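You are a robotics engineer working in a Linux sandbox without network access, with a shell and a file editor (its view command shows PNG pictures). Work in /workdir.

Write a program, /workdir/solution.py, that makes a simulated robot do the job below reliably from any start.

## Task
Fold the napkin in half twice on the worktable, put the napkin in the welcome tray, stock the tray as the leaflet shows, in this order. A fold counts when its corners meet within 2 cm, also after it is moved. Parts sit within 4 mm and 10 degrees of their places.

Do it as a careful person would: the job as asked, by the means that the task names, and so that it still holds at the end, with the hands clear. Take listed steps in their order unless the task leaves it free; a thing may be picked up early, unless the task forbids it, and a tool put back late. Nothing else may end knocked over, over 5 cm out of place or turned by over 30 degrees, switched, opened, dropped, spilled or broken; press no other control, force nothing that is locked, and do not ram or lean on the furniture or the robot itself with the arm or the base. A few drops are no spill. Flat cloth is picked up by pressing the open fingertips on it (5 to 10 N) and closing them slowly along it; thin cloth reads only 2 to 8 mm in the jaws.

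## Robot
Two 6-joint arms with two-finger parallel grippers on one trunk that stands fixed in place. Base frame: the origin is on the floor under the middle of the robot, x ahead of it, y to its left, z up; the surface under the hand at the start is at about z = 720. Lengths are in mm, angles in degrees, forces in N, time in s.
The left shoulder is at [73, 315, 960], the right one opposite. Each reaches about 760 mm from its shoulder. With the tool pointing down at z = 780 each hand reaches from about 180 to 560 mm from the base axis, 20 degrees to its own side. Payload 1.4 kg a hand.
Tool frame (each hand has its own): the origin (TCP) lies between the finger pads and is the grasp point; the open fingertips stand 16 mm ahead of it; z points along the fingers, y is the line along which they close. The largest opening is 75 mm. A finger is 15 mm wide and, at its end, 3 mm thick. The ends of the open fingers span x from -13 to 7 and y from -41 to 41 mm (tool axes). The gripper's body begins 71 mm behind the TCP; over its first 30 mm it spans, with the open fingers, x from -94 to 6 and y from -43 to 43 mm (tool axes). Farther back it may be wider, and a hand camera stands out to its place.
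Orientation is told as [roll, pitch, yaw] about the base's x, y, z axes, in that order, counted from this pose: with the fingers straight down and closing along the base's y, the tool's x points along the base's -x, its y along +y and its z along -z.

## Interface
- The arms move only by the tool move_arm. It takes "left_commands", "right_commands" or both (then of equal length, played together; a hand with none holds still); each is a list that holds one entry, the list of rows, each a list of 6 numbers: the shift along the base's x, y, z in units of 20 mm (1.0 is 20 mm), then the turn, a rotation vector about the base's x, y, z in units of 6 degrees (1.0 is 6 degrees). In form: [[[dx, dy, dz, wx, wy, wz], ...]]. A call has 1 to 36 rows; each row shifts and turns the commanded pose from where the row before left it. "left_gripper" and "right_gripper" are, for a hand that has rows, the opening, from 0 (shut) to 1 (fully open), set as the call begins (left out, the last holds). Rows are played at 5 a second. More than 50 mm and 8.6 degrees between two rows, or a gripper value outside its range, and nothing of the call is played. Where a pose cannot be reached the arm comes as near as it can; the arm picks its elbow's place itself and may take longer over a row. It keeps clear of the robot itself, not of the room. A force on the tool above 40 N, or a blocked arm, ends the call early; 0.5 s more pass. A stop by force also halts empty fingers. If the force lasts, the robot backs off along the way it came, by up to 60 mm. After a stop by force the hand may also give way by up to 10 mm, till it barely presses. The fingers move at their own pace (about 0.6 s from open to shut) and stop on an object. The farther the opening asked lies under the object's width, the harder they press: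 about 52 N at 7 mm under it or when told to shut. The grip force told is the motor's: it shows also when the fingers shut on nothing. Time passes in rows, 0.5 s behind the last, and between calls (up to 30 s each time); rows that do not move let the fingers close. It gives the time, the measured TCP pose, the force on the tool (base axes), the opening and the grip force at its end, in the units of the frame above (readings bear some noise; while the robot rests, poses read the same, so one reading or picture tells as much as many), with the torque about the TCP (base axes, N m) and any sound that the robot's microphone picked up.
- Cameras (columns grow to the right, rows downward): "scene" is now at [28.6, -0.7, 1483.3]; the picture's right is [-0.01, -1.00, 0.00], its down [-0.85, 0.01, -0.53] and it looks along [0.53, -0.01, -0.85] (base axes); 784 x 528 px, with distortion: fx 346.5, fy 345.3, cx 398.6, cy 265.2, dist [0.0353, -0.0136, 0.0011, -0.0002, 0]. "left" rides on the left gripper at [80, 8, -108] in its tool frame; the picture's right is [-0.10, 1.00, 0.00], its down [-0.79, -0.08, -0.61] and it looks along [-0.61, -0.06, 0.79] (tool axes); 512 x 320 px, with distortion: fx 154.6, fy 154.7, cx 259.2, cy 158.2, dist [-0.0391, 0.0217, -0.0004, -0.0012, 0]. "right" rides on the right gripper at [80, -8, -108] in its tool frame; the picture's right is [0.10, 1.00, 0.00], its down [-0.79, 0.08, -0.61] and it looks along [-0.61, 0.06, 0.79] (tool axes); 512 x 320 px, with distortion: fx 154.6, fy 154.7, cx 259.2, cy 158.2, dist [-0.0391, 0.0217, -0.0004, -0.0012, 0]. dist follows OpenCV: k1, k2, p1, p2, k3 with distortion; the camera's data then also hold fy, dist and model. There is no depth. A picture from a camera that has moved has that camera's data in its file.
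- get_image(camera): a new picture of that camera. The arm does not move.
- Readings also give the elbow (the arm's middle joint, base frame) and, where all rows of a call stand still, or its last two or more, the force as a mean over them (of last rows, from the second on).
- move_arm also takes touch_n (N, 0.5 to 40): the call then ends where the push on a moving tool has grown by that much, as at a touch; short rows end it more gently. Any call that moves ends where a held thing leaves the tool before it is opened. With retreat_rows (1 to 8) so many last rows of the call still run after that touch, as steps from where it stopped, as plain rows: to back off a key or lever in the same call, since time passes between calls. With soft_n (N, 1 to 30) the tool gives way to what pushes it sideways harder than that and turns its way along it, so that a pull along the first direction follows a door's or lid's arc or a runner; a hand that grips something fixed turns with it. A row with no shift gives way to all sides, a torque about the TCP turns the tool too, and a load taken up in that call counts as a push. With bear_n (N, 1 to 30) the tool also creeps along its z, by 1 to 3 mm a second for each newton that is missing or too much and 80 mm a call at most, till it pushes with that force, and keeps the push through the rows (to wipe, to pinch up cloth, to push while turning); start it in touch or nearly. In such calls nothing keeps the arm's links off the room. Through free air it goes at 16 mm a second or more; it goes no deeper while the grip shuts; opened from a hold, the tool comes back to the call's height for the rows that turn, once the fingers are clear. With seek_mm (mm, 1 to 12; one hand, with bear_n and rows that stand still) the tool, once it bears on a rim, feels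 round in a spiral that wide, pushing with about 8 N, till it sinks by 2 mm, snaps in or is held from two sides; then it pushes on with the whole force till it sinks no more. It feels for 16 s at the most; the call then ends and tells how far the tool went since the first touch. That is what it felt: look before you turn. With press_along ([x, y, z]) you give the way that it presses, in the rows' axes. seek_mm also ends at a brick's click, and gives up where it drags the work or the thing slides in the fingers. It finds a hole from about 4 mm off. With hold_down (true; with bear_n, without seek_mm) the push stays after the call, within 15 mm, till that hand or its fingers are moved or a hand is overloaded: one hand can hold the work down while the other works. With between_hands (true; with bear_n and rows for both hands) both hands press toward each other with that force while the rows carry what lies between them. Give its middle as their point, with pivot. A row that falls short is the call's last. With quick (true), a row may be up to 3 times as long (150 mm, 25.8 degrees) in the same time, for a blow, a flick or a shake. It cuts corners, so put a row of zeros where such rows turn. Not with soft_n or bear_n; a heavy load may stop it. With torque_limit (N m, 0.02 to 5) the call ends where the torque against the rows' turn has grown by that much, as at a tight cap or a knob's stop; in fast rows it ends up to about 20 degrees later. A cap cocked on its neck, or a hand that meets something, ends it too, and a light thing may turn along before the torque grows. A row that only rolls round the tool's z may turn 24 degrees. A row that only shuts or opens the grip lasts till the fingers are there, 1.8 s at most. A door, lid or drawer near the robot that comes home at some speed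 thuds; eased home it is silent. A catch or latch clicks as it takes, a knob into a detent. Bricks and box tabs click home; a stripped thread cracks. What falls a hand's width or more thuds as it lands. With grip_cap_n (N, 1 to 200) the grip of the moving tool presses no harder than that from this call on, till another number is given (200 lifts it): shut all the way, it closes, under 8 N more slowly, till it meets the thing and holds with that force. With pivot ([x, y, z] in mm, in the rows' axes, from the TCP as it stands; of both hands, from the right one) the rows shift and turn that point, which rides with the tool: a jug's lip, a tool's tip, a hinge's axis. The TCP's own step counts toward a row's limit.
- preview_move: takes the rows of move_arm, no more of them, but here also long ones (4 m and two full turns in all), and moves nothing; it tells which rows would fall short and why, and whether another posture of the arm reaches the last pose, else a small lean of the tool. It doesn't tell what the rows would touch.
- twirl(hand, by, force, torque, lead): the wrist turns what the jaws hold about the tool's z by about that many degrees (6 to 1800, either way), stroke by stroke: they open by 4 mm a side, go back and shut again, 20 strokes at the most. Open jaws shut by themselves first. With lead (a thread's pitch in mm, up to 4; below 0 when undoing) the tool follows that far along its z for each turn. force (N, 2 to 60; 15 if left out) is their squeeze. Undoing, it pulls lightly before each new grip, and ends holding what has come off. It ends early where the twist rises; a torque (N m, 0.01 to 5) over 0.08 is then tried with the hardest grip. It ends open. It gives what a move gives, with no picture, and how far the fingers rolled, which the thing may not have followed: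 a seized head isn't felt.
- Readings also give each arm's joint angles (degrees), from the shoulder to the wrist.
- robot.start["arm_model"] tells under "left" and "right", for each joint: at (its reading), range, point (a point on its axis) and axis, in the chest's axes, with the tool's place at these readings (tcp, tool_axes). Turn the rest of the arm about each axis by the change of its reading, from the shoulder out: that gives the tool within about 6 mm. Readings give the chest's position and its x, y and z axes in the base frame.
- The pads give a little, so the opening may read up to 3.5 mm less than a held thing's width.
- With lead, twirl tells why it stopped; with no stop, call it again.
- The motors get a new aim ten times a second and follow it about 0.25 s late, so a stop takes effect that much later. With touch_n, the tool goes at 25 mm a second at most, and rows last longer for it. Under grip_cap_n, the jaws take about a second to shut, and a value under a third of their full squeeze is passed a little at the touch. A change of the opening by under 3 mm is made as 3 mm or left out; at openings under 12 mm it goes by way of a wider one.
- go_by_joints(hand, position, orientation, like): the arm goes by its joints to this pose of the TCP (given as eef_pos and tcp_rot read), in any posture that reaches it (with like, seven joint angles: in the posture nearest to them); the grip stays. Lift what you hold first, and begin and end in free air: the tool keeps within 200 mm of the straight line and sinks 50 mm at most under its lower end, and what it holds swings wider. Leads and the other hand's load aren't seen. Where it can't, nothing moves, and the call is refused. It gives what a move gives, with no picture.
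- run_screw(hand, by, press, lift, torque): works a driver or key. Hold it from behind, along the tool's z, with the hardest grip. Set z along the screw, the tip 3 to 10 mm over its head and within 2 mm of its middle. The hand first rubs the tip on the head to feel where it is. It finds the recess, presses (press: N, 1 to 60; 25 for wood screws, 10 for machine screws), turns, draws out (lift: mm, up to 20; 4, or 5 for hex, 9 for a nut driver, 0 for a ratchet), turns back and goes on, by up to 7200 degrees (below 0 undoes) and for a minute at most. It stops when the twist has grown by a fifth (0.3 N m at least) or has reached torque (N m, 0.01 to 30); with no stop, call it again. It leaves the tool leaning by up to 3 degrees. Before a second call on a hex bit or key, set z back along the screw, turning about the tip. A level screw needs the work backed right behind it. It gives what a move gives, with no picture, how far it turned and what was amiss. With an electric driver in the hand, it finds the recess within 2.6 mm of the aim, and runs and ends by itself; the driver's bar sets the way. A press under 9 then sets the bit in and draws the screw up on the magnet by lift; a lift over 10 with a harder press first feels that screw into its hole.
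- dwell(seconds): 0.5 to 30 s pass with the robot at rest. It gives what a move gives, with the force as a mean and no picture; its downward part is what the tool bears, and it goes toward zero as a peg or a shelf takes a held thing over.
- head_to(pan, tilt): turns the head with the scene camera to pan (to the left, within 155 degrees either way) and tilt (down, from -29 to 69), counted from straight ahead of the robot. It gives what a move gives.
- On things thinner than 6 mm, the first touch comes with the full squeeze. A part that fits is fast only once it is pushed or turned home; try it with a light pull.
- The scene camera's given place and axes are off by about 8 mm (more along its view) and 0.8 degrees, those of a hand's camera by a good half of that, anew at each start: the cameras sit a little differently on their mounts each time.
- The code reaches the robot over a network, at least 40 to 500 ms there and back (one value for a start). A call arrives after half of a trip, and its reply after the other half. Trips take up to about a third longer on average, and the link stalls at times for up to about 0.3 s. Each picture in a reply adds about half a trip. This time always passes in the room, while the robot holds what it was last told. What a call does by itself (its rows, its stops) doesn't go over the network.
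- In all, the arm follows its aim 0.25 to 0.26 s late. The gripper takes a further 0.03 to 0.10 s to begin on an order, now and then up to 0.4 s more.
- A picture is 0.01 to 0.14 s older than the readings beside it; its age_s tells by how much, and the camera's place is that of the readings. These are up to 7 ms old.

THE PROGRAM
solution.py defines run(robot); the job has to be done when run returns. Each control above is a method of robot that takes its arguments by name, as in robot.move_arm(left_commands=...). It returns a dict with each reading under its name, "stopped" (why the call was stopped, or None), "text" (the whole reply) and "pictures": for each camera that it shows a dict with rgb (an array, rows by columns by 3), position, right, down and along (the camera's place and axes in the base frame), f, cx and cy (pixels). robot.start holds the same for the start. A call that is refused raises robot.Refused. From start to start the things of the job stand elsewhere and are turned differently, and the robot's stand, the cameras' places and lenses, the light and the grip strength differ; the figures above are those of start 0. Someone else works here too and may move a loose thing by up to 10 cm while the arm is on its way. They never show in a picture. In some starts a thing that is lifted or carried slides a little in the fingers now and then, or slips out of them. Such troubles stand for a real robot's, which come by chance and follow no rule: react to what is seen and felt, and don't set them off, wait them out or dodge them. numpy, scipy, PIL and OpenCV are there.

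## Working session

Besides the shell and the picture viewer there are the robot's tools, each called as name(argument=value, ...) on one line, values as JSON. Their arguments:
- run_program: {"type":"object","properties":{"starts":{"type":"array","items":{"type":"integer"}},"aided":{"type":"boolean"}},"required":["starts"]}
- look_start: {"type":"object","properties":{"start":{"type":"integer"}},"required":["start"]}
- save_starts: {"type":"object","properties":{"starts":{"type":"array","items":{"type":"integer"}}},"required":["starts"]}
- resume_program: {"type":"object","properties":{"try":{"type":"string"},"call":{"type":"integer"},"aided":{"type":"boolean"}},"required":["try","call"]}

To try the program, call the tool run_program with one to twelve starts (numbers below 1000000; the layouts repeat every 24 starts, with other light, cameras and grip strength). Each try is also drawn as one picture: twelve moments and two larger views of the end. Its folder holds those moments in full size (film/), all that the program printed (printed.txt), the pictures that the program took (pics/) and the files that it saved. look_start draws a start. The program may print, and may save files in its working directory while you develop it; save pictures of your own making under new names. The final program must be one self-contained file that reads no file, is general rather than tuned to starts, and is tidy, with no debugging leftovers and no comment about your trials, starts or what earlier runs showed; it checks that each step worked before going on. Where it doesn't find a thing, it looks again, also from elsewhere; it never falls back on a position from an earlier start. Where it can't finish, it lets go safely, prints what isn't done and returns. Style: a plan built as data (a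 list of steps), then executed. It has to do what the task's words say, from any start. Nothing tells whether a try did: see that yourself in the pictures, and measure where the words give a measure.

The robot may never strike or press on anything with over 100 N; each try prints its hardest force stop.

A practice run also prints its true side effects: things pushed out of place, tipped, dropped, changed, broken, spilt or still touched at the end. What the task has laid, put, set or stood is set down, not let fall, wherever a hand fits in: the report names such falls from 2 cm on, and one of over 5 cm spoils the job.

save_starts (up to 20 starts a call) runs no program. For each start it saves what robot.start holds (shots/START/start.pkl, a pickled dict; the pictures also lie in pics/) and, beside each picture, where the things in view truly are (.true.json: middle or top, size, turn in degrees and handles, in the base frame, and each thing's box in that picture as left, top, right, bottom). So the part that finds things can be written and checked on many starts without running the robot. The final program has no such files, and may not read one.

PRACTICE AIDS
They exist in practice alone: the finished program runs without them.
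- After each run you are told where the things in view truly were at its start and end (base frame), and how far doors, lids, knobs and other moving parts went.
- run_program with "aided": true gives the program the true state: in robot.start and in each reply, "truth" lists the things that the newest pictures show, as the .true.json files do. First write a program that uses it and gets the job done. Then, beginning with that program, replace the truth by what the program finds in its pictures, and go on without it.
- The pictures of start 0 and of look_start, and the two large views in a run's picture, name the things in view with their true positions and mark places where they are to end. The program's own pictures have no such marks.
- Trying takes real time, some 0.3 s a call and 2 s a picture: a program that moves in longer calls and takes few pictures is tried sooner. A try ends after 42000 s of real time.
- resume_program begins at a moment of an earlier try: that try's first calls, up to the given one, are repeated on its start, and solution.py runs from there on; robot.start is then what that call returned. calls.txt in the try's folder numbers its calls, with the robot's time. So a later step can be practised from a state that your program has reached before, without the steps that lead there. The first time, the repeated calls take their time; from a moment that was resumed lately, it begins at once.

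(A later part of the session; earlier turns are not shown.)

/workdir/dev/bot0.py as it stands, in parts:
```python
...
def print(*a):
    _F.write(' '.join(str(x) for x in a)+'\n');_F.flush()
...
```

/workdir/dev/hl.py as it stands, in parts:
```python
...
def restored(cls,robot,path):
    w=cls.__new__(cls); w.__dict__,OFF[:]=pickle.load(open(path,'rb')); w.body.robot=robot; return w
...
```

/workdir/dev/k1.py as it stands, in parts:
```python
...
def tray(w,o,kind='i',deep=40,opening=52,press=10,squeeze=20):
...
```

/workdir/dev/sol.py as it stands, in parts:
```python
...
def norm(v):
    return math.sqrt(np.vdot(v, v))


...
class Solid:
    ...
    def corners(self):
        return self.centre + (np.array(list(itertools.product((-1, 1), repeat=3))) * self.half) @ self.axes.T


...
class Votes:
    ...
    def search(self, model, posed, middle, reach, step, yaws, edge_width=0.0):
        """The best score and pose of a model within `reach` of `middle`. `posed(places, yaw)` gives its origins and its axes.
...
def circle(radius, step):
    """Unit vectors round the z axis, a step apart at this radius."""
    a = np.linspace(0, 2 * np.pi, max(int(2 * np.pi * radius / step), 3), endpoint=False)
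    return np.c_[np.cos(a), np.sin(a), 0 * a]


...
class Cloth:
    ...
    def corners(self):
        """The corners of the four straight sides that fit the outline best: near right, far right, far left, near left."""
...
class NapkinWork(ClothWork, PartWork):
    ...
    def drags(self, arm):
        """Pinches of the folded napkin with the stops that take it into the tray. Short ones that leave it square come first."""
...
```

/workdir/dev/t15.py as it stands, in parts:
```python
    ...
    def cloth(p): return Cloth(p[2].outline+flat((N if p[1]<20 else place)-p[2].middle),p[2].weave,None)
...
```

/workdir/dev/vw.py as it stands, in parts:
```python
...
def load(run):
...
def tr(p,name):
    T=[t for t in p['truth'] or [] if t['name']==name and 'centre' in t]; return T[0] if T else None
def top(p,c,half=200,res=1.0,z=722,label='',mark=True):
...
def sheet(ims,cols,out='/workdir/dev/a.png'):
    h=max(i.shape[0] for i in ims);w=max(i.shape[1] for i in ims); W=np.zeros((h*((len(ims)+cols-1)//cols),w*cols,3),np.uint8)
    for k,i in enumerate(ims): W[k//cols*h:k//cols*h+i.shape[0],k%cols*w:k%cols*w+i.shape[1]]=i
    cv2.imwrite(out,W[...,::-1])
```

```bash
cd /workdir/dev; cat src/g_cloth.py; cat src/k_hands.py
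```

```text
# ---------------------------------------------------------------- seeing the napkin

NAPKIN = 291.5
CHECK = 27.3


@dataclass
class Bend:
    """A convex bend of an outline: its point, the ways along the outline from it, and its angle."""
    point: np.ndarray
    ahead: np.ndarray
    behind: np.ndarray
    angle: float
    index: int

    @property
    def inward(self):
        return heading(bearing(self.ahead) + self.angle / 2)

    @property
    def hold(self):
        """Where to pinch it, and the hand's yaw."""
        inset = np.clip(19 / np.tan(np.radians(self.angle / 2)), 15, 38)
        return self.point + inset * self.inward, bearing(self.inward)


@dataclass
class Cloth:
    """The napkin's outline on the table, counter-clockwise, a point every two millimetres.

    `weave` holds, for each point, four times the direction of the checks beside it as a complex number.
    `redness` is the pattern at the `points` inside the outline.
    """
    outline: np.ndarray
    weave: np.ndarray
    points: np.ndarray
    redness: np.ndarray

    def phase(self, point, across):
        """How far a point lies beyond the middle of the nearest red stripe, counted along `across`."""
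        d = self.points - point
        weights = np.exp(-(d @ across / 20) ** 2 / 2 - (d @ np.cross(Z, across) / 25) ** 2 / 2)
        return -np.angle((weights * self.redness) @ np.exp(2j * np.pi * (d @ across) / CHECK)) * CHECK / (2 * np.pi)

    def on_border(self, points, across):
        """The points moved along `across` onto the nearest border between a red and a white stripe."""
        phases = np.array([self.phase(point, across) for point in points])
        border = np.sign(np.sin(2 * np.pi * phases / CHECK).sum()) * CHECK / 4
        return [point + wrap(border - phase, CHECK) * across for point, phase in zip(points, phases)]

    @property
    def area(self):
        return cv2.contourArea(self.outline[:, :2].astype(np.float32))

    @property
    def middle(self):
        m = cv2.moments(self.outline[:, :2].astype(np.float32))
        return np.array([m['m10'] / m['m00'], m['m01'] / m['m00'], TABLE_Z])

    def corners(self):
        """The corners of the four straight sides that fit the outline best: near right, far right, far left, near left."""
        box = cv2.boxPoints(cv2.minAreaRect(self.outline[:, :2].astype(np.float32))).astype(float)
        box = np.c_[box, np.full(4, TABLE_Z)]
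        box = box[np.argsort([bearing(p - box.mean(0)) for p in box])]
        sides, tangents = [], np.roll(self.outline, -2, axis=0) - np.roll(self.outline, 2, axis=0)
        for a, b in zip(box, np.roll(box, -1, axis=0)):
            u = unit(b - a)
            n = np.cross(Z, u)
            s, d = (self.outline - a) @ u, (self.outline - a) @ n
            near = (np.abs(s / norm(b - a) - 0.5) < 0.42) & (d < 0.4 * np.abs((box - a) @ n).max()) & (tangents @ u > 6.5)
            slope, offset = np.polyfit(s[near], d[near], 1) if near.sum() > 5 else (0, 0)
            sides.append((a + offset * n, u + slope * n))
        return np.array([p + u * np.linalg.lstsq(np.c_[u, -v], q - p, rcond=None)[0][0]
                         for (p, u), (q, v) in zip(sides[-1:] + sides[:-1], sides)])

    def sides(self):
        """The lengths of the right, far, left and near side."""
        corners = self.corners()
        return np.linalg.norm(np.roll(corners, -1, axis=0) - corners, axis=1)

    def bends(self):
        n = 14
        ahead, behind = (np.roll(self.outline, k, axis=0) - self.outline for k in (-n, n))
        angles = np.degrees(np.arctan2(np.cross(ahead, behind)[:, 2], (ahead * behind).sum(1))) % 360
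        bends = []
        for i in np.flatnonzero((angles == ndimage.minimum_filter1d(angles, 2 * n + 1, mode='wrap')) & (angles < 165)):
            sides = [self.outline.take(i + way * np.arange(4, 24), axis=0, mode='wrap') for way in (1, -1)]
            u, v = (unit(side[10:].mean(0) - side[:10].mean(0)) for side in sides)
            along = np.linalg.lstsq(np.c_[u, -v], sides[1].mean(0) - sides[0].mean(0), rcond=None)[0][0]
            tip = sides[0].mean(0) + along * u - self.outline[i]
            bends.append(Bend(self.outline[i] + unit(tip) * min(norm(tip), 6), u, v, (bearing(v) - bearing(u)) % 360, i))
        return [bend for bend in bends if bend.angle < 165]

    def alignment(self, indices, way):
        """How well the checks beside these points of the outline follow a direction, from -1 to 1."""
        return (self.weave.take(indices, mode='wrap') * np.exp(-4j * np.radians(bearing(way)))).real.mean()

    def squareness(self, bend):
        """How much a bend looks like one of the napkin's own corners, from 0 to 1."""
        steps = np.arange(4, 24)
        aligned = min(self.alignment(bend.index + steps, bend.ahead), self.alignment(bend.index - steps, bend.behind))
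        return np.clip(aligned / 0.6, 0, 1) * np.clip((35 - abs(bend.angle - 88)) / 20, 0, 1)

    def hems(self):
        """Stretches of the outline between two bends as (merit, start, end). Long, straight ones along the checks are best."""
        found = []
        for a, b in itertools.permutations(self.bends(), 2):
            chord = b.point - a.point
            part = np.arange(a.index, a.index + (b.index - a.index) % len(self.outline)) % len(self.outline)
            if 110 < norm(chord) < 1.25 * NAPKIN and 2 * len(part) < 1.5 * norm(chord):
                off = np.abs((self.outline[part] - a.point) @ np.cross(Z, unit(chord)))
                merit = norm(chord) * (0.3 + 0.7 * self.alignment(part, chord)) - 2.5 * off.mean()
                merit += sum(50 * self.squareness(bend) - 0.4 * max(bend.angle - 100, 0) for bend in (a, b))
                found.append((merit - 3 * max(norm(chord) - NAPKIN - 14, 0), a, b))
        return sorted(found, key=lambda hem: -hem[0])

    def far_sides(self):
        """For a heap: pairs of bends, far enough apart for two hands, as (merit, right, left). The farthest are best."""
        return [(2 * (a.point[0] + b.point[0]), a, b) for a, b in itertools.permutations(self.bends(), 2)
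                if b.point[1] - a.point[1] > 105]


def stripe_phase(view, hidden_by, point, across):
    """How far a point of flat cloth lies beyond the middle of the nearest red stripe in a hand's picture."""
    s, d = np.meshgrid(np.arange(-1.5 * CHECK, 1.5 * CHECK + 0.1, 0.5), np.arange(-14, 15.0))
    uv = view.project(point + s[..., None] * across + d[..., None] * np.cross(Z, across))
    L, shown = logs(sample(view.rgb, uv)), sample(hidden_by.astype(np.float32), uv) < 0.01
    waves = np.stack([np.ones_like(s), np.cos(2 * np.pi * s / CHECK), np.sin(2 * np.pi * s / CHECK)], -1)
    _, cos, sin = np.linalg.lstsq(waves[shown], (L[..., 0] - L[..., 1])[shown], rcond=None)[0]
    HOOK('stripes', math.hypot(cos, sin), sample(view.rgb, uv) * shown[..., None], view)
    if math.hypot(cos, sin) < 0.03:
        raise Trouble('the napkin is not where it was seen')
    return -math.atan2(sin, cos) * CHECK / (2 * np.pi)


def find_cloth(view, table, ignored, height):
    """The largest patch of red and white checks on the table, outside the `ignored` cells; None if there is none."""
    points = table.points + (height - TABLE_Z) * Z
    uv = view.project(points)
    L = logs(sample(view.rgb.astype(np.float32), uv))
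    red, yellow = blur(L[..., 0] - L[..., 1], 0.5), blur(L[..., 1] - L[..., 2], 0.6)
    wood = table.known & view.shows(uv)
    paler = np.median(yellow[wood]) - yellow
    pale = (paler > 0.165) & (L.max(-1) > 3.7) & view.shows(uv) & ~ignored
    checks = shrink(pale & (red > np.median(red[wood]) + 0.3), 1)
    count, labels, stats, _ = cv2.connectedComponentsWithStats(shrink(grow(pale & grow(checks, 15), 1), 2).astype(np.uint8))
    if count < 2 or stats[1:, 4].max() * CELL ** 2 < 6000:
        return None
    core = ndimage.binary_fill_holes(grow(labels == 1 + stats[1:, 4].argmax(), 2) & pale)
    around = grow(core, 12) & ~grow(core, 6) & ~pale & ~ignored
    white = shrink(core, 1) & (red < local_mean(red, shrink(core, 1), 6))
    level = local_mean(yellow, around, 8)
    share = (level - yellow) / np.maximum(level - local_mean(yellow, white, 6), 0.1)
    mask = ndimage.binary_fill_holes(shrink(core, 2) | grow(core, 5) & (share > 0.5) & ~ignored)
    mask = grow(shrink(mask, 1), 1)
    fine = cv2.resize(blur(mask, 0.8), None, fx=2, fy=2) > 0.5
    contour = max(cv2.findContours(fine.astype(np.uint8), cv2.RETR_EXTERNAL, cv2.CHAIN_APPROX_NONE)[0], key=len)[:, 0]
    line = table.low + (contour[:, ::-1] - 0.5) * CELL / 2
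    line = ndimage.gaussian_filter1d(line, 1.5, axis=0, mode='wrap')
    if cv2.contourArea(line.astype(np.float32), True) < 0:
        line = line[::-1]
    marks = np.r_[0, np.cumsum(np.linalg.norm(np.diff(line, axis=0), axis=1))]
    line = resampled(line, marks, np.arange(0, marks[-1], 2))
    cells = tuple(np.clip((line - table.low) / CELL, 0, np.array(mask.shape) - 1).astype(int).T)
    inner = shrink(mask, 1)
    pattern = (red - local_mean(red, inner, 5)) * inner
    ways, power = np.arange(0, 180, 15), []
    for way in ways:
        phase = points @ heading(way) * 2 * np.pi / CHECK
        power.append(blur(blur(pattern * np.cos(phase), 6) ** 2 + blur(pattern * np.sin(phase), 6) ** 2, 4)[cells])
    weave = np.exp(4j * np.radians(ways)) @ power / (np.sum(power, axis=0) + 1e-9)
    weave /= np.abs(weave) + 0.15
    return Cloth(np.c_[line, np.full(len(line), TABLE_Z)], weave, table.points[inner], pattern[inner])
# ---------------------------------------------------------------- moving about

# The point of the shut fingers that touches the table.
NIB = np.array([5.0, 0.0, 13.0])
TRAVEL_Z = 880.0
ARM_GAP = 24.0
HEAD_POSES = [(0, 58), (0, 53), (-8, 60), (8, 60)]


def nib_of(pose):
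    return pose[0] + pose[1] @ NIB


def by_nib(point, R):
    return point - R @ NIB, R


class Worker:
    """The robot at its table: pictures, and ways through the room."""

    def __init__(self, robot):
        self.body = Body(robot)
        self.left, self.right = self.arms = self.body.arms
        self.head = self.table = self.tray = self.board = self.leaflet = self.cloth = None
        self.wanted, self.loose, self.seated, self.kept_free = [], [], {}, []

    @property
    def parts(self):
        return self.loose + [Part(kind, Tray.seat(self.tray.rack, pocket)) for pocket, kind in self.seated.items()]

    def things(self, but=None):
        return [solid for thing in [self.tray, self.board, self.leaflet] + self.parts if thing is not but for solid in thing.solids()]

    def solids(self, but=None):
        return furniture(self.table) + self.things(but) if self.tray else []

    def floor(self, points):
        return np.maximum(self.board.floor(points), self.tray.floor(points))

    def covered(self, eye):
        """The cells of the map that the large things hide from a point."""
        return grow(hidden(eye, self.table, [self.tray.hull] + self.board.solids() + self.leaflet.solids()), 3)

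    def other(self, arm):
        return self.right if arm is self.left else self.left

    def room(self, arm, q, opening):
        """How far an arm is from the things around it, and all of it but the fingers from the table."""
        middles, radii = arm.shape(q, opening)
        return min(clearance((middles, radii), self.solids()), (middles[:, 2] - radii)[2 * len(FINGER):].min() - TABLE_Z)

    def leaned(self, arm, point, R, margin=7.0, least=-30, room=-1e3, opening=30.0):
        """The pose with the nib at a point, leaned outward from `R` as little as reach and room allow."""
        axis = np.cross(unit(flat(point) - arm.chain.base), Z)
        for lean in sorted(range(least, 90, 5), key=abs):
            pose = by_nib(point, turn(np.radians(lean) * axis) @ R)
            q = arm.joints(pose, margin=margin)
            if q is not None and (room < 0 or self.room(arm, q, opening) > room):
                return pose
        raise Trouble(f'the {arm.name} hand cannot reach {point.round()}')

    @staticmethod
    def gap(poses, opening):
        """How far hands at these poses are from each other."""
        shapes = [arm.shape(arm.joints(pose, margin=1), opening) for arm, pose in poses.items()]
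        return gap_between(*shapes) if len(shapes) > 1 else np.inf

    def raised(self, arm, pose, by):
        for margin, room in ((5.0, 10.0), (3.0, -1e3)):
            with contextlib.suppress(Trouble):
                return self.leaned(arm, nib_of(pose) + by * Z, pose[1], margin, room=room)
        q = arm.joints(pose, -5)
        return arm.to_true(arm.chain.pose(arm.chain.nearest(arm.to_read(shifted(pose, by * Z)), arm.q if q is None else q)))

    def tracks_apart(self, tracks):
        """Whether the arms keep clear of each other when they follow these tracks together."""
        shapes = []
        for arm in self.arms:
            track = tracks.get(arm, np.array([arm.q, arm.q]))
            marks = arm.effort(track, 40)
            shapes.append([arm.shape(q, arm.opening) for q in resampled(track, marks, np.linspace(0, marks[-1], 16))])
        gaps = [gap_between(*two) for two in zip(*shapes)]
        return min(gaps) > min(ARM_GAP + 12, gaps[0], gaps[-1]) - 4

    def way_over(self, arm, goal, aside):
        """A joint track to a pose, over everything that stands on the table, that comes in from `aside` mm to the arm's side."""
        ends = [arm.pose, goal] + [self.leaned(arm, nib_of(goal) + aside * arm.side * Y, goal[1], 3.0)] * (aside > 0)
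        for extra in (0, 40, 80, 130, 180):
            start, end, *beside = [self.raised(arm, pose, max(TRAVEL_Z + extra - nib_of(pose)[2], 0)) for pose in ends]
            over = arm.along_joints(*[arm.joints(pose, margin=1) for pose in (start, *beside, end)])
            if min(clearance(arm.shape(q, FULL_OPENING), self.solids()) for q in over[min(2, len(over) - 1)::2]) > 12:
                break
        down = [arm.joints(blend(end, goal, t), margin=1) for t in (0.5, 1)]
        return arm.along_joints(*over[1:], *[q for q in down if q is not None])

    def part_hands(self):
        """Moves the hands apart, one at a time, where they block each other."""
        for arm, attempt in itertools.product(self.arms, range(3)):
            other, moves = self.other(arm), []
            for way in map(unit, itertools.product((-1, 0, 1), (0, arm.side), (0, 1))):
                pose = shifted(arm.pose, 35 * way)
                q = arm.joints(pose)
                if q is not None and way.any() and clearance(arm.shape(q, arm.opening), self.solids()) > 3:
                    moves.append((gap_between(arm.shape(q, arm.opening), other.shape(other.q, other.opening)), q))
            for _, q in sorted(moves, key=lambda move: -move[0])[:5]:
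                if not self.body.play({arm: arm.along_joints(q)}, pace=15):
                    break

    def travel(self, goals, grips=None):
        try:
            self.go_over(goals, grips)
        except Trouble:
            self.part_hands()
            self.go_over(goals, grips)

    def go_over(self, goals, grips):
        """Takes hands to poses by their joints."""
        low = [arm for arm in goals if nib_of(arm.pose)[2] < TRAVEL_Z - 15]
        if low:
            self.body.move({arm: [self.raised(arm, arm.pose, TRAVEL_Z - nib_of(arm.pose)[2])] for arm in low}, rest=0)
        for aside in (0, 80, 160):
            tracks = {arm: self.way_over(arm, goal, aside) for arm, goal in goals.items()}
            if self.tracks_apart(tracks):
                return self.body.follow(tracks, pace=40, grips=grips)
            for a, b in itertools.permutations(goals, 2):
                if self.tracks_apart({a: tracks[a]}) and self.tracks_apart({a: tracks[a][[-1, -1]], b: tracks[b]}):
                    for arm in (a, b):
                        self.body.follow({arm: tracks[arm]}, pace=40, grips=grips)
                    return None
        self.body.move({arm: [self.leaned(arm, nib_of(arm.pose) + 120 * arm.side * Y, arm.pose[1], 3.0)] for arm in goals})
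        self.body.follow({arm: self.way_over(arm, goal, 160) for arm, goal in goals.items()}, pace=40, grips=grips)

    @staticmethod
    def parking(*arms):
        """The goals that take hands out of the head's view of the table."""
        goals = {arm: (np.array([150, arm.side * 555, 1000.0]), tool(arm.side * 70, 10)) for arm in arms}
        return {arm: goal for arm, goal in goals.items() if norm(goal[0] - arm.pose[0]) > 40}

    def park(self):
        if self.parking(*self.arms):
            self.travel(self.parking(*self.arms))

    def overview(self):
        return self.body.picture('scene').placed(self.head.p, self.head.R)

    def look(self, arm):
        return self.body.look(arm, self.table, self.covered(arm.view_from(arm.pose, arm.camera).p))

    def glance(self, arm):
        """A hand's picture as seen from where the hand is believed to be."""
        return arm.view_from(arm.pose, self.body.picture(arm.name))

    def survey(self, *kinds):
        """Maps the table, finds the things on it, and lets the arms learn where they truly are."""
        self.wanted = list(kinds)
        self.park()
        for (pan, tilt), slack in itertools.product(HEAD_POSES, (80, 50, 120)):
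            try:
                self.body.call('head_to', pan=pan, tilt=tilt)
                self.head, middle = level_on_table(self.body.picture('scene'), slack)
                self.table = TableMap(middle)
                self.table.add(self.head, self.table.known)
                self.find_large_things(self.head)
                break
            except Trouble as trouble:
                complaint = trouble
        else:
            raise complaint
        self.table.known &= ~self.covered(self.head.p)
        self.observe()
        middle = self.cloth.middle if self.cloth else np.r_[self.table.low[0] + 200, 0, 0]
        for back, aside, heights, yaw in ((90, 135, [900], 25), (40, 135, [890], -10), (100, 125, [800, 840, 890], -20)):
            goals = {}
            for arm, z in itertools.product(self.arms, heights):
                if arm not in goals or self.room(arm, arm.joints(goals[arm]), FULL_OPENING) < 25:
                    goals[arm] = self.leaned(arm, at_height(middle + [-back, arm.side * aside, 0], z), tool(-arm.side * yaw))
            self.travel(goals)
            for arm in self.arms:
                self.look(arm)

    def find_large_things(self, view):
        behind = np.any([np.zeros(view.rgb.shape[:2], bool)] + [part.pixels(view) for part in self.parts], axis=0)
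        leaflet = Leaflet.find(Votes(view, self.table), self.table, self.leaflet, behind)
        votes = Votes(view, self.table, ignored=silhouette(view, leaflet.solids()))
        self.leaflet, self.board, self.tray = leaflet, Board.find(votes, self.table, self.board, behind), Tray.find(votes, self.table, self.tray, behind)

    def observe(self):
        """Parks the hands and brings what is known of the things up to date with a head picture."""
        self.park()
        view = self.overview()
        self.find_large_things(view)
        self.table.add(view, self.covered(view.p))
        self.cloth = self.cloth_in(view)
        ignored = grow(silhouette(view, self.leaflet.solids()), 1)
        for part in self.parts[len(self.loose):]:
            ignored |= grow(part.pixels(view), 1)
        if self.cloth:
            ignored |= grow(cv2.fillPoly(np.zeros(ignored.shape, np.uint8), [np.round(view.project(self.cloth.outline)).astype(np.int32)], 1), 2)
        felt, known = grow(silhouette(view, self.board.solids()), 1), self.loose
        for mask in (ignored | silhouette(view, [self.tray.hull]), ignored):
            self.loose = find_parts(Votes(view, self.table, 22, mask, felt), self.table, self.floor, self.wanted, known)
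            if self.cloth and self.tray.hull.distance(self.cloth.middle) > 0 or all(part.score > SURE / 2 for part in self.loose):
                break
        self.cloth = self.cloth_in(view)

    def cloth_in(self, view):
        ignored = grow(hidden(view.p, self.table, self.things(self.tray)), 1)
        cloth = find_cloth(view, self.table, ignored, TABLE_Z + 3)
        return find_cloth(view, self.table, ignored, BED_Z + 3) if cloth and self.tray.hull.distance(cloth.middle + Z) < 0 else cloth
```

```bash
cd /workdir/dev; sed -n '1,/^class Body/p' src/c_arms.py; grep -h "look right" ../runs/127_start1106/log.txt | sed -E 's/resid.*at/at/' | cut -c1-190; grep -h -B1 "shut l" ../runs/127_start{1104,1105,1109,1114}/log.txt | grep "grip" | sed -n '2~2p' | cut -c1-200
```

```text
# ---------------------------------------------------------------- the arms

FULL_OPENING = 75.0
TIP = 16.0
SHORT = 'a hand fell short of its way'
# A joint stops this far short of its command, held by friction.
SLACK = np.radians([0.33, 1.12, 0.88, 0.7, 0.56, 0.62])
# In small steps: how far it stops short after turning back, how far it slips on when it does not,
# and the scatter of both.
SLACK_BACK = np.radians([0.24, 1.04, 0.82, 0.62, 0.55, 0.55])
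SLIP = np.radians([0.02, 0.03, 0.17, 0.14, 0.08, 0.15])
SCATTER_BACK = np.radians([0.11, 0.33, 0.28, 0.2, 0.14, 0.16])
SCATTER_ON = np.radians([0.11, 0.15, 0.2, 0.2, 0.16, 0.15])
# How far a joint gives way, in radians for a newton millimetre.
GIVE = np.radians([0.72, 0.72, 0.72, 3.0, 3.2, 3.0]) / 1000
# The outlines of the two fingertips in the right hand's picture, in pixels from their apexes,
# and where such an apex is on the tool.
TIP_OUTLINES = [np.array([[-1, 4.3], [-3.2, 4.6], [-6.8, 8.1], [-17.2, 20], [-27.7, 28], [-1.1, 28], [-0.2, 20], [-0.2, 4.6]]),
                np.array([[1.3, 4.3], [-0.5, 4.6], [-1.8, 8.3], [-3.2, 12.3], [-3.6, 28], [23.3, 28], [15.3, 20], [3.1, 4.6]])]
TIP_APEXES = np.array([[8.4, -38.8, 17.8], [8.4, 38.8, 17.8]])
# Spheres (x, y, z, radius) in the tool's frame: a shut finger, and the rest of the hand with its camera.
FINGER = np.array([[x, r, z, r] for z, back, r in ((14, 2, 2), (7, -8, 2.3), (0, -14, 2.8), (-10, -22, 3.5), (-20, -29, 4.5),
                                                  (-32, -38, 6), (-46, -58, 8), (-60, -80, 11))
                   for x in np.linspace(back, 7 - r, int((7 - back) / (2 * r + 3)) + 2)])
HAND = np.array([[x, y, -87, 17] for x in (-78, -44, -10) for y in (-28, 0, 28)]
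                + [[-44, 0, -125, 40], [-66, 0, -166, 42], [-22, 0, -166, 42], [-44, 0, -205, 45]]
                + [[25, 0, -135, 12], [55, 0, -125, 12], [86, 0, -116, 21]])


def find_tip(image, outline, expected):
    """The pixel of a fingertip's apex, dark before a bright ground, and how well it matches."""
    apex = np.array([27 if outline[:, 0].mean() < 0 else 16, 4])
    shape = np.zeros((30 * 8, 44 * 8), np.uint8)
    cv2.fillPoly(shape, [np.round((outline + apex + 0.5) * 8 - 0.5).astype(np.int32)], 255)
    shape = blur(cv2.resize(shape, (44, 30), interpolation=cv2.INTER_AREA), 0.9)
    u, v = np.round(expected - apex - 14).astype(int)
    score = cv2.matchTemplate(-np.clip(image[v:v + 58, u:u + 72], 70, 160), shape, cv2.TM_CCOEFF_NORMED)
    _, top, _, at = cv2.minMaxLoc(cv2.resize(score, None, fx=10, fy=10, interpolation=cv2.INTER_CUBIC))
    return np.array([u, v]) + apex + (np.array(at) - 4.5) / 10, top


class Arm:
    """One arm: its readings, and what the pictures have taught about where it truly is."""

    def __init__(self, name, start):
        self.name, self.side = name, (1 if name == 'left' else -1)
        self.chain = Chain(start['arm_model'][name], np.array(start['chest position']))
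        self.update(start)
        self.lag = np.zeros(6)
        camera = View(start['pictures'][name])
        p, R = self.read
        self.camera = camera.placed(R.T @ (camera.p - p), R.T @ camera.R)
        self.mount = np.zeros(3)
        self.backdrops, self.tips = [], [(None, 0.0)] * 2
        self.fixes = []
        self.weights = None
        self.hold = None

    def update(self, reply):
        roll, pitch, yaw = reply[self.name + '_tcp_rot']
        self.read = np.array(reply[self.name + '_eef_pos'], float), tool(yaw, -pitch, roll)
        q = np.radians(reply[self.name + '_joint angles'])[JOINTS]
        exact = self.chain.solve(self.read, -3)
        self.q = exact if exact is not None and np.abs(exact - q).max() < 0.01 else q
        self.opening = reply[self.name + '_opening']
        self.squeeze = reply[self.name + '_finger_force']
        self.force = np.array(reply[self.name + '_contact_force'], float)

    def fit_mount(self, rgb):
        """Shifts the camera on the tool so that the open fingertips are where its pictures show them."""
        self.backdrops.append(rgb[..., 0].astype(np.float32))
        images = self.backdrops[-1], np.percentile(self.backdrops, 85, axis=0).astype(np.float32)
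        outlines = TIP_OUTLINES if self.side < 0 else [o * [-1, 1] for o in TIP_OUTLINES[::-1]]
        for i, expected in enumerate(self.camera.project(TIP_APEXES)):
            found = [find_tip(image, outlines[i], expected) for image in images]
            self.tips[i] = max(found + [self.tips[i]], key=lambda tip: tip[1])
        if self.tip_match > 0.8:
            tips = np.array([uv for uv, _ in self.tips])
            self.mount = least_squares(lambda m: np.r_[(self.camera.moved(m).project(TIP_APEXES) - tips).ravel() / 0.3, m / 5],
                                       np.zeros(3)).x
            self.weights = None

    @property
    def tip_match(self):
        return min(match for _, match in self.tips)

    def _features(self, pose):
        return np.concatenate([pose[0] / 220, pose[1][:, 2] / 0.9, pose[1][:, 0] / 2.0])

    def _plane(self, pose):
        return turn(np.radians(bearing(pose[0] - self.chain.base)) * Z)

    @staticmethod
    def _kernel(a, b):
        d = ((a[:, None] - b[None]) ** 2).sum(-1)
        parts = np.stack([np.ones_like(d), np.exp(-d / 2), np.exp(-d / 0.08)])
        spread = np.array([[6, 7, 0.8]] * 3 + [np.radians([3.5, 1.0, 0.12])] * 3)
        return np.tensordot(spread ** 2, parts, 1)

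    def _learn(self):
        """Gaussian-process regression of the true pose's offset from the read one."""
        fixes, offsets, noise = self.fixes[-80:], [], []
        for age, (read, seen, spread) in enumerate(fixes[::-1]):
            R = seen.R @ self.camera.R.T
            lever = -R @ (self.camera.p + self.mount)
            S = self._plane(read).T
            offsets.append(np.r_[S @ (seen.p + lever - read[0]), S @ turn_of(R @ read[1].T)])
            T = np.block([[S, S @ np.cross(np.eye(3), lever).T], [np.zeros((3, 3)), S]])
            stale = np.r_[[1.0] * 3, np.radians([0.15] * 3)] * min(age, 1)
            noise.append(np.diag(T @ spread @ T.T) * (1 if age else 0.3) + stale ** 2)
        self.places = np.array([self._features(read) for read, _, _ in fixes[::-1]])
        K = self._kernel(self.places, self.places)
        self.weights = np.array([np.linalg.solve(K[k] + np.diag(np.array(noise)[:, k]), np.array(offsets)[:, k])
                                 for k in range(6)])

    def _offset(self, read):
        if not self.fixes:
            return np.zeros(3), np.eye(3)
        if self.weights is None:
            self._learn()
        e = (self._kernel(self._features(read)[None], self.places)[:, 0] * self.weights).sum(1)
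        S = self._plane(read)
        return S @ e[:3], turn(S @ e[3:])

    def to_true(self, read):
        shift, spin = self._offset(read)
        return read[0] + shift, spin @ read[1]

    def to_read(self, pose):
        read = pose
        for _ in range(3):
            shift, spin = self._offset(read)
            read = pose[0] - shift, spin.T @ pose[1]
        return read

    @property
    def pose(self):
        return self.to_true(self.read)

    def joints(self, pose, margin=3.0):
        return self.chain.solve(self.to_read(pose), margin)

    def view_from(self, pose, view):
        return view.placed(pose[0] + pose[1] @ (self.camera.p + self.mount), pose[1] @ self.camera.R)

    def shape(self, q, opening):
        """Spheres that fill the hand and the arm: their middles and radii."""
        read_p, read_R, P, A = self.chain.frames(q)
        p, R = self.to_true((read_p, read_R))
        fingers = FINGER + [0, opening / 2, 0, 0]
        hand = np.vstack([fingers, fingers * [1, -1, 1, 1], HAND])
        bend = P[3] + 0.73 * turn(0.24 * A[2]) @ (P[2] - P[3])
        links = [*np.linspace(P[3], bend, 5), *np.linspace(bend, P[2], 3)[1:], *np.linspace(P[2], P[1], 4)[1:3], P[4], P[4] + 30 * unit(P[4] - P[5])]
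        return np.vstack([p + hand[:, :3] @ R.T, links]), np.r_[hand[:, 3], 45, 48, 50, 50, 60, 60, 60, 55, 55, 36, 36]

    def own_pixels(self):
        """Where the hand shows in its camera's picture."""
        camera, fingers = self.camera.moved(self.mount), FINGER + [0, self.opening / 2, 0, 0]
        mask = np.zeros(camera.rgb.shape[:2], np.uint8)
        for spheres in (fingers, fingers * [1, -1, 1, 1], HAND[:9]):
            points = spheres[:, None, :3] + spheres[:, None, 3:] * np.vstack([np.eye(3), -np.eye(3)])
            cv2.fillConvexPoly(mask, cv2.convexHull(np.round(camera.project(points.reshape(-1, 3))).astype(np.int32)), 1)
        return mask > 0

    def along_line(self, *poses):
        """The joints' track for straight moves through the poses."""
        track, a = [self.q], self.pose
        for b in poses:
            n = int(max(norm(b[0] - a[0]) / 20, angle_between(a[1], b[1]) / 6)) + 1
            for t in np.arange(1, n + 1) / n:
                q = self.joints(blend(a, b, t), 4.0 if t < 1 else 1.0)
                if q is not None:
                    track.extend(np.linspace(track[-1], q, int(np.abs(q - track[-1]).max() / 0.2) + 2)[1:])
            if q is None:
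                raise Trouble(f'the {self.name} hand cannot reach {b[0].round()}')
            a = b
        return np.array(track)

    def along_joints(self, *stops):
        """The joints' track for even turns through the given joint angles."""
        track = [self.q]
        for q in stops:
            track.extend(np.linspace(track[-1], q, int(np.abs(q - track[-1]).max() / 0.08) + 2)[1:])
        return np.array(track)

    def effort(self, track, pace):
        """For each point of a track, the rows that it takes to get there."""
        poses = [self.chain.pose(q) for q in track]
        steps = [max(norm(b[0] - a[0]) / pace, angle_between(a[1], b[1]) / min(6.0, 0.3 * pace), 1e-6)
                 for a, b in zip(poses, poses[1:])]
        return np.r_[0, np.cumsum(steps)]

    def commands(self, track, pressing, bear):
        """The joint commands that make the joints follow a track in spite of their friction, with the force `bear` on the way."""
        lead = self.lag if pressing else np.clip(self.lag - self.strain(track[0], bear), -1.35 * SLACK, 1.35 * SLACK)
        held, commands = track[0].copy(), [track[0] + self.lag]
        for q in track[1:]:
            moving = np.abs(q - held) > np.radians(0.04)
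            way = np.sign(q - held)
            lead = np.where(moving & (way * lead < 0.7 * SLACK), way * SLACK, lead)
            held = np.where(moving, q, held)
            commands.append(np.clip(q + lead + self.strain(q, bear), self.chain.low + 0.004, self.chain.high - 0.004))
        return np.array(commands)

    def strain(self, q, force):
        """How far the joint commands must lead for the tool to push with a force."""
        if force is None:
            return 0.0
        at, _, P, A = self.chain.frames(q)
        return GIVE * (np.cross(A, at - P) @ force)

    def fine_command(self, goal, stiffness):
        """The joint command for a last small correction. Only joints that do more good than harm take part."""
        p, R = self.to_read(goal)
        at, Rat, P, A = self.chain.frames(self.q)
        J = np.vstack([np.cross(A, at - P).T, A.T]) * stiffness[:, None]
        e = np.r_[p - at, turn_of(R @ Rat.T)] * stiffness
        choices = []
        for used in itertools.product((False, True), repeat=6):
            K = J * used
            step = np.linalg.solve(K.T @ K + 300 * np.eye(6), K.T @ e)
            onward = step * self.lag > 0.6 * SLACK_BACK * np.abs(step)
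            scatter = K * np.where(onward, SCATTER_ON, SCATTER_BACK)
            choices.append((norm(e - K @ step) ** 2 + 0.7 * (scatter ** 2).sum(), step, onward))
        _, step, onward = min(choices, key=lambda c: c[0])
        way = np.sign(step)
        back = way * (SLACK_BACK + 0.5 * np.clip(way * self.lag + SLACK_BACK, -0.006, 0.002))
        lead = np.where(onward, self.lag - way * np.minimum(SLIP, 0.5 * np.abs(step)), back)
        return self.q + step + np.where(step == 0, self.lag, lead)


def resampled(track, marks, at):
    return np.array([np.interp(at, marks, column) for column in track.T]).T


def rows_between(poses):
    return np.array([np.r_[(b[0] - a[0]) / 20, np.degrees(turn_of(b[1] @ a[1].T)) / 6] for a, b in zip(poses, poses[1:])])


class Body:
[7 21s 70r]   look right fit 0.86 innov [  3.7   7.1 -15.4] [-0.3  1.1 -3.4] at [425.6 -42.3 896. ] [21.6  3.7  0.8] mount [0. 0. 0.] 0.76
[10 27s 76r]   look right fit 0.88 innov [-0.1 -2.7 -0.4] [ 0.4 -0.   0.3] at [468.1 -53.9 916.3] [-10.2   8.    7. ] mount [-8.7  2.  12.8] 0.97
[13 30s 81r]   look right fit 0.81 innov [ 2.9 -3.8  0.2] [-0.  -0.  -0.4] at [415.3 -41.3 813.3] [-20.6   0.   -0.6] mount [-8.9  2.1 13. ] 0.97
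[20 48s 103r]   look right fit 0.88 innov [-0.5 -4.1 -1.1] [-0.3  1.9  0.6] at [530.4  11.8 796.7] [90.3 37.4 -2.6] mount [-8.9  2.1 13. ] 0.97
[44 106s 296r]   look right fit 0.90 innov [-0.2 -1.1 -0.6] [0.2 0.4 0.1] at [367.    2.3 800.6] [28.4 13.6  0.3] mount [-8.9  2.1 13. ] 0.97
[62 162s 477r]   look right fit 0.77 innov [-0.7  0.2  0.6] [ 0.1 -0.1 -0.3] at [347.9 -41.8 802.7] [48.4 13.5  0.5] mount [-8.9  2.1 13. ] 0.97
[83 216s 588r]   look right fit 0.90 innov [-2.3 -0.3 -0.2] [-0.4 -0.4  0.1] at [353.3 -39.8 801.7] [46.7 -0.3  0.5] mount [-8.9  2.1 13. ] 0.97
[98 247s 638r]   look right fit 0.93 innov [ 2.4 -3.6 -2.9] [ 1.1 -0.8  0.3] at [593.1 -26.  808.5] [-14.1  34.9   2.8] mount [-8.9  2.1 13. ] 0.97
[115 283s 691r]   look right fit 0.68 innov [-0.9 -1.5  0.3] [-0.2 -0.5 -0.3] at [497.  -34.9 809.7] [93.6  9.8 -1. ] mount [-8.9  2.1 13. ] 0.97
[142 341s 812r]   look right fit 0.83 innov [0.3 0.1 0.2] [ 0.1  0.  -0. ] at [480.5 -30.5 803.3] [83.7 19.2  0.8] mount [-8.9  2.1 13. ] 0.97
[157 376s 886r]   look right fit 0.64 innov [  0.5 -17.6   0.4] [0.2 0.  0.5] at [481.  -18.6 803.7] [91.6 34.   1.3] mount [-8.9  2.1 13. ] 0.97
[152 399s 1041r]   grip left 2.8 22.3N nib [432.1  65.3 725.6] [-83.9  35.1   0.2] F [-3.   1.   2.6] right 1.7 52.2N nib [434.5 -36.7 776.3] [94.3 34.7  2.2] F [-0.2  0.4 -2.6]
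[168 421s 986r]   grip left 2.5 54.5N nib [419.1  11.2 725.5] [-84.3  30.   -0.9] F [ 2.8 -1.5  0.3] right 1.7 55.1N nib [432.6 -83.2 789.8] [96.4 40.2  0.3] F [-0.3  0.3 -2.8]
[148 367s 1031r]   grip left 2.8 58.2N nib [427.3  48.2 727.8] [-86.8  34.6   0.3] F [ 2.7 -1.1  0.4] right 3.1 6.1N nib [439.3 -45.3 786.8] [94.1 34.7  0.5] F [ 0.4  0.1 -3.6]
[185 406s 994r]   grip left 2.8 36.3N nib [481.9  43.1 726.3] [-85.7  34.8  -0. ] F [ 2.2 -0.7 -1.3] right 1.7 56.1N nib [492.6 -56.7 786.1] [94.4 34.6  1.2] F [-0.5  0.  -2.1]
```

```bash
cd /workdir/dev; tail -c +6000 hl.py | head -c 3000; python - <<'E'
from vw import *
P=load('127_start1117')
for p in P[::-1]:
    if p.get('what') in('put_in_tray','fold_again'): print(p['what'],tr(p,'napkin'),p['cloth'].corners().round()[:,:2].tolist(),[t for t in p['truth'] if t['name']=='worktable'])
E
for d in ../runs/12[27]_*; do for h in left right; do grep "look $h" $d/log.txt | tail -1 | sed 's/.*mount//' | tr '\n' ' '; done; echo; done
```

```text
a[0].work.__name__,ok=a[1]); log('DID',a[0].work.__name__,a[1],nap_state()); dump()
    return hook
_see=ClothWork.see_cloth
def see_cloth(s):
    c=_see(s); STATE['pics'][-1].update(grips=list(s.grips),layers=s.layers,seen=True)
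    try: m=s.measures(*[NapkinWork.from_tip]*(s.layers==4)); log('CLOTH',f'area {c.area/NAPKIN**2:.2f} sides',m[0].round(),'blunt',m[1].round(),nap_state())
    except Exception as e: log('CLOTH',e)
    return c
ClothWork.see_cloth=see_cloth
put_in_tray {'name': 'napkin', 'centre': [483.0, -270.0, 729.0], 'corners': [[418.0, -192.0, 727.0], [402.0, -334.0, 732.0], [539.0, -353.0, 740.0], [563.0, -211.0, 732.0]], 'top_z': 742.0, 'own_corners': [[418.0, -192.0, 727.0], [420.0, -192.0, 732.0], [427.0, -192.0, 733.0], [434.0, -181.0, 728.0]], 'lies_open': 0.27} [[389.0, -300.0], [534.0, -321.0], [564.0, -184.0], [409.0, -149.0]] [{'name': 'worktable', 'top': [660.0, -55.0, 720.0], 'size': [1230.0, 800.0], 'yaw': -90.0}]
fold_again {'name': 'napkin', 'centre': [410.0, -43.0, 723.0], 'corners': [[464.0, 42.0, 734.0], [324.0, 9.0, 726.0], [361.0, -132.0, 739.0], [500.0, -98.0, 734.0]], 'top_z': 739.0, 'own_corners': [[321.0, 1.0, 721.0], [323.0, 5.0, 725.0], [324.0, 9.0, 726.0], [335.0, 17.0, 721.0]], 'lies_open': 0.26} [[353.0, -103.0], [496.0, -66.0], [464.0, 71.0], [309.0, 39.0]] [{'name': 'worktable', 'top': [660.0, -55.0, 720.0], 'size': [1230.0, 800.0], 'yaw': -90.0}]
 [ 2.9 -1.6 -8.3] 0.87  [ 7.3  3.9 -5.8] 0.89 
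 [ 6.  -4.4 -6.2] 0.97  [-2.2  6.4  0.4] 0.98 
 [0.8 0.1 3.9] 0.98  [ 2.5 -0.3 -0.9] 0.97 
 [ 2.2 -0.9 -1. ] 0.99  [ 0.8 -7.7  1.7] 0.97 
 [ 8.4 -0.4 -6.9] 0.98  [3.4 1.7 1.3] 0.99 
 [ 3.3 -1.8  0.3] 0.95  [-0.6  3.8 -2.3] 0.97 
 [ 9.   0.1 -5.9] 0.95  [ 0.4  2.5 -1.3] 0.83 
 [3.2 2.6 2.8] 0.94  [1.9 1.6 1.5] 0.97 
 [-0.4 -4.1  3.3] 0.95  [ 1.2  3.3 -0.1] 0.97 
 [-4.4 -0.1  0.4] 0.99  [ 6.7  0.9 -2.8] 0.95 
 [-1.8  6.9 -5.9] 0.98  [ 7.5 -2.   0.9] 0.98 
 [ 3.1 -1.7 -2.5] 0.95  [-1.4  2.8  2.2] 0.96 
 [-0.4  2.1 -4.1] 0.95  [-0.1 -6.8  2.4] 0.96 
 [-2.3  0.7  3.2] 0.97  [-1.4 -0.8 -1. ] 0.98 
 [ 0.9 -2.3 -1.2] 0.98  [-8.9  2.1 13. ] 0.97 
 [0. 0. 0.] 0.80  [ 5.8  0.8 -6.6] 0.94 
 [ 5.6 -0.  -1.9] 0.96  [ 0.4 -0.3  6.5] 0.99 
 [-5.  -2.6 -1.3] 0.98  [10.3  0.9 -7.2] 0.98 
 [ 9.3  2.8 -4.4] 0.96  [-2.   9.5  7.3] 0.96 
 [ 5.  -1.9 -3.2] 0.94  [ 5.   1.5 -6.7] 0.96 
 [-6.7  0.1  2.4] 0.97  [-0.6  1.1 -3. ] 0.98 
 [ 4.6  1.3 -6.9] 0.91  [-1.6  0.5  2.4] 0.91 
 [ 5.3  1.8 -0.7] 0.95  [0.5 0.8 8.5] 0.96 
 [ 2.   1.4 -3.6] 0.95  [ 4.7  4.7 -2.2] 0.90 
```

```bash
cd /workdir/dev; python - <<'E'
import re,glob,numpy as np
R=[]
for f in glob.glob('../runs/11[4-9]_*/log.txt')+glob.glob('../runs/12*/log.txt')+glob.glob('../runs/095*/log.txt'):
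    n={'left':0,'right':0}
    for l in open(f):
        m=re.search(r'look (\w+) fit ([-\d.]+) innov \[([^\]]*)\] \[([^\]]*)\]',l)
        if m:
            n[m[1]]+=1
            if n[m[1]]>3: R.append((float(m[2]),np.linalg.norm(np.fromstring(m[3],sep=' ')),np.linalg.norm(np.fromstring(m[4],sep=' ')),n[m[1]]))
R=np.array(R); print(len(R))
for a,b in((-1,.4),(.4,.55),(.55,.62),(.62,.66),(.66,.7),(.7,.75),(.75,.8),(.8,.85),(.85,1)):
    s=R[(R[:,0]>a)&(R[:,0]<=b)]; print(a,b,len(s),np.histogram(s[:,1],[0,3,6,9,12,16,25,1000])[0])
E
sed -n '/^class TableMap/,$p' src/b_table.py
```

```text
3883
-1 0.4 17 [9 1 2 0 2 0 3]
0.4 0.55 47 [21 10  6  5  3  1  1]
0.55 0.62 119 [60 29 10  9  6  5  0]
0.62 0.66 157 [82 50 15  4  3  3  0]
0.66 0.7 225 [144  59  15   6   0   1   0]
0.7 0.75 542 [355 134  33  16   4   0   0]
0.75 0.8 735 [477 177  51  17  10   3   0]
0.8 0.85 877 [553 217  72  23   9   3   0]
0.85 1 1164 [784 256  88  23   9   4   0]
class TableMap:
    """The table top from straight above."""

    def __init__(self, middle):
        self.low, self.high = middle - TABLE_SIZE / 2, middle + TABLE_SIZE / 2
        x, y = np.meshgrid(*[np.arange(a, b - 1e-6, CELL) for a, b in zip(self.low, self.high)], indexing='ij')
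        self.points = np.stack([x, y, np.full(x.shape, TABLE_Z)], -1)
        self.light = np.zeros(x.shape, np.float32)
        self.known = np.zeros(x.shape, bool)

    def add(self, view, covered):
        """Takes in the bare wood of a head picture where the map has none yet."""
        uv = view.project(self.points)
        rgb = sample(view.rgb.astype(np.float32), uv)
        bare = bare_wood(rgb, view.shows(uv)) & ~covered
        bare[:3] = bare[-3:] = bare[:, :3] = bare[:, -3:] = False
        light, both = brightness(rgb), bare & self.known
        light += blur((self.light - light) * both, 12) / (blur(both, 12) + 1e-4)
        self.light = np.where(self.known, self.light, light)
        self.known |= bare

    def locate(self, view, covered, search):
        """A hand's view moved to where it fits the map, how well it fits and the spread of its pose."""
        reach = min(2.3 * (view.p[2] - TABLE_Z), 420)
        (i, j), n = ((view.p[:2] - self.low) / CELL).astype(int), int(reach / CELL)
        box = np.s_[max(i - n, 0):max(i + n, 0), max(j - n, 0):max(j + n, 0)]
        P, light = self.points[box], self.light[box]
        if min(light.shape) < 20:
            return view, 0.0, None
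        usable = self.known[box] & ~covered[box] & (np.linalg.norm(P[..., :2] - view.p[:2], axis=-1) < reach)
        rgb = view.rgb.astype(np.float32)
        coloured = shrink(np.ptp(cv2.blur(rgb, (3, 3)), axis=-1) > 22, 2).astype(np.float32)

        def from_above(v, image, k=1):
            uv = v.project(P[::k, ::k])
            return sample(image, uv), v.shows(uv) & ((P[::k, ::k] - v.p) @ v.R[:, 2] > 20) & (sample(coloured, uv) > 0.9)

        if search:
            pad, soft, tries = 8, blur(brightness(rgb), 0.8), []
            target = np.pad(grain(cv2.blur(light, (2, 2))[::2, ::2], usable[::2, ::2], 0.8, 4), pad)
            back = -134 * view.R[:, 2]
            for spin in np.radians(list(itertools.product(np.arange(-6, 7, 2), repeat=3))):
                v = view.moved(turn(spin) @ back - back, spin)
                pattern = np.clip(grain(*from_above(v, soft, 2), 0.8, 4), -2, 2)
                _, top, _, at = cv2.minMaxLoc(cv2.matchTemplate(target, pattern, cv2.TM_CCORR))
                tries.append((top, v.moved((flat(at[::-1]) - flat([pad, pad])) * 2 * CELL)))
            view = max(tries, key=lambda t: t[0])[1]
        for fine, coarse, rounds in ((2.5, 10, 5), (1.2, 5, 8)):
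            image, seen = from_above(view, rgb)
            wood = bare_wood(image, seen) & usable
            use = shrink(wood, 1)
            if use.sum() < 400:
                return view, 0.0, None
            a = grain(light, wood, fine, coarse)
            for _ in range(rounds):
                b = grain(brightness(from_above(view, rgb)[0]), wood, fine, coarse)
                gx, gy = (g[use] for g in np.gradient((a + b) / 2, CELL))
                d = (P - view.p)[use]
                n = np.c_[gx, gy, -(gx * d[:, 0] + gy * d[:, 1]) / d[:, 2]]
                J, e = np.c_[n, np.cross(d, n)], (b - a)[use]
                w = 1 / (1 + (blur((b - a) ** 2, 4)[use] / 0.4) ** 2) / (1 + e * e)
                H = (J * w[:, None]).T @ J + np.diag([0.3, 0.3, 0.3, 3e3, 3e3, 3e3])
                step = np.linalg.solve(H, J.T @ (w * e))
                view = view.moved(step[:3], step[3:])
                if norm(step[:3]) < 0.1:
                    break
        fit = (a * b)[use].mean() / np.sqrt((a * a)[use].mean() * (b * b)[use].mean())
        return view, float(fit), 20 * np.linalg.inv(H)
```

```bash
cd /workdir/dev; cat > t195.py <<'E'
from hl import *
import vw,glob
ims=[]
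for r in sys.argv[1:]:
    f=sorted(glob.glob(f'../runs/{r}/put_in_tray_*.pkl'))[-1]; w=restored(Job,None,f)
    P=vw.load(r); p=[p for p in P if p.get('what')=='fold_again'][-1]
    pin,plan=next(w.drags(w.right)); c=(w.tray.bed+w.cloth.middle)/2; im=vw.top(p,c,300,1.5,label=r[-4:],mark=False)
    pts=[pin[w.right].point]+[s[w.right][0] for s in plan]
    for k in pts: cv2.circle(im,(int((c[1]+300-k[1])/1.5),int((c[0]+300-k[0])/1.5)),2,(0,0,255),-1)
    print(r,[round(k[2]-720) for k in pts]); ims.append(im)
vw.sheet(ims,4)
E
python t195.py 127_start{1109,1114,1117,1122}; rm -f log.txt; for s in 1109 1114 1117 1122; do sed -n '/SAVED put_in/,$p' ../runs/127_start$s/log.txt | grep -E "grip|NOTE|OBS|stop" | cut -c1-140; done
```

```text
127_start1109 [0, 25, 36, 47, 56, 56, 56, 56, 56, 56, 56, 56, 52, 46, 40, 14]
127_start1114 [0, 14, 14, 14, 14, 23, 36, 50, 56, 56, 56, 56, 56, 56, 56, 52, 46, 40, 14]
127_start1117 [0, 47, 56, 56, 56, 56, 56, 56, 56, 56, 51, 46, 40, 14]
127_start1122 [0, 31, 40, 49, 56, 56, 56, 56, 56, 56, 56, 56, 56, 56, 56, 56, 56, 56, 52, 46, 40, 14]
[165 412s 1180r] NOTE ('anchor', 34.1, np.float64(-0.9))
[166 413s 1188r] NOTE ('anchor', 16.4, np.float64(-1.5))
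[167 415s 1196r] NOTE ('anchor', 2.5, np.float64(-2.9))
[168 416s 1201r]   grip right 2.5 29.1N nib [479.2 -44.6 726.2] [58.9 10.4  0.3] F [6.6 3.1 1.7]
[172 430s 1277r]   grip right 26.4 0.0N nib [ 537.5 -346.5  737.5] [40.2 10.1  8.5] F [-0.1  0.3  0.5]
[176 439s 1292r] OBSERVE cpu 1.5 tray [ 0.9 -0.9] -0.3 [485.0, -342.0] 180.0
[204 450s 1133r] NOTE ('anchor', 34.2, np.float64(1.1))
[205 451s 1140r] NOTE ('anchor', 16.8, np.float64(-3.2))
[206 453s 1148r] NOTE ('anchor', 2.0, np.float64(-0.4))
[207 454s 1155r]   grip right 2.0 22.5N nib [515.4 -52.4 727.4] [54.3 10.5 -0.5] F [2.3 0.9 0.5]
[211 468s 1224r]   grip right 26.0 0.1N nib [ 639.9 -492.1  742.8] [ 44.   21.6 -16. ] F [-4.5  1.2  3. ]
[215 476s 1241r] OBSERVE cpu 1.7 tray [-1.4 -0.4] 0.2 [530.0, -422.0] 83.0
[219 568s 1488r] NOTE ('anchor', 34.6, np.float64(-1.0))
[220 569s 1502r] NOTE ('anchor', 16.7, np.float64(-3.7))
[221 571s 1521r] NOTE ('anchor', 3.2, np.float64(-4.0))
[222 573s 1533r]   grip right 3.2 20.5N nib [466.  -46.7 723.9] [60.9  0.3 -1. ] F [5.6 2.6 1.7]
[226 585s 1611r]   grip right 26.0 0.1N nib [ 528.6 -300.8  732.8] [41.8 11.1 10. ] F [-7.   1.1  2.3]
[230 594s 1629r] OBSERVE cpu 2.0 tray [  0.6 -17.4] -0.6 [492.0, -341.0] 180.0 flask 3572 [ 14.2 -12.7  -0. ] tilt 90/90 cranb 2331 [ 10.1 -
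[280 648s 1649r] NOTE ('anchor', 33.8, np.float64(-4.5))
[281 650s 1658r] NOTE ('anchor', 15.5, np.float64(-4.6))
[282 651s 1666r] NOTE ('anchor', 1.8, np.float64(-3.7))
[283 653s 1672r]   grip right 1.8 28.2N nib [487.9 -29.7 728.8] [72.8 11.6 -2.4] F [2.7 0.6 0.9]
[287 669s 1767r]   grip right 25.9 0.0N nib [ 526.3 -449.8  731.8] [48.6  7.8  1.8] F [ 5.2 -1.9 -0.2]
[291 678s 1784r] OBSERVE cpu 1.6 tray [0.1 0.1] -0.2 [462.0, -341.0] 14.0
```

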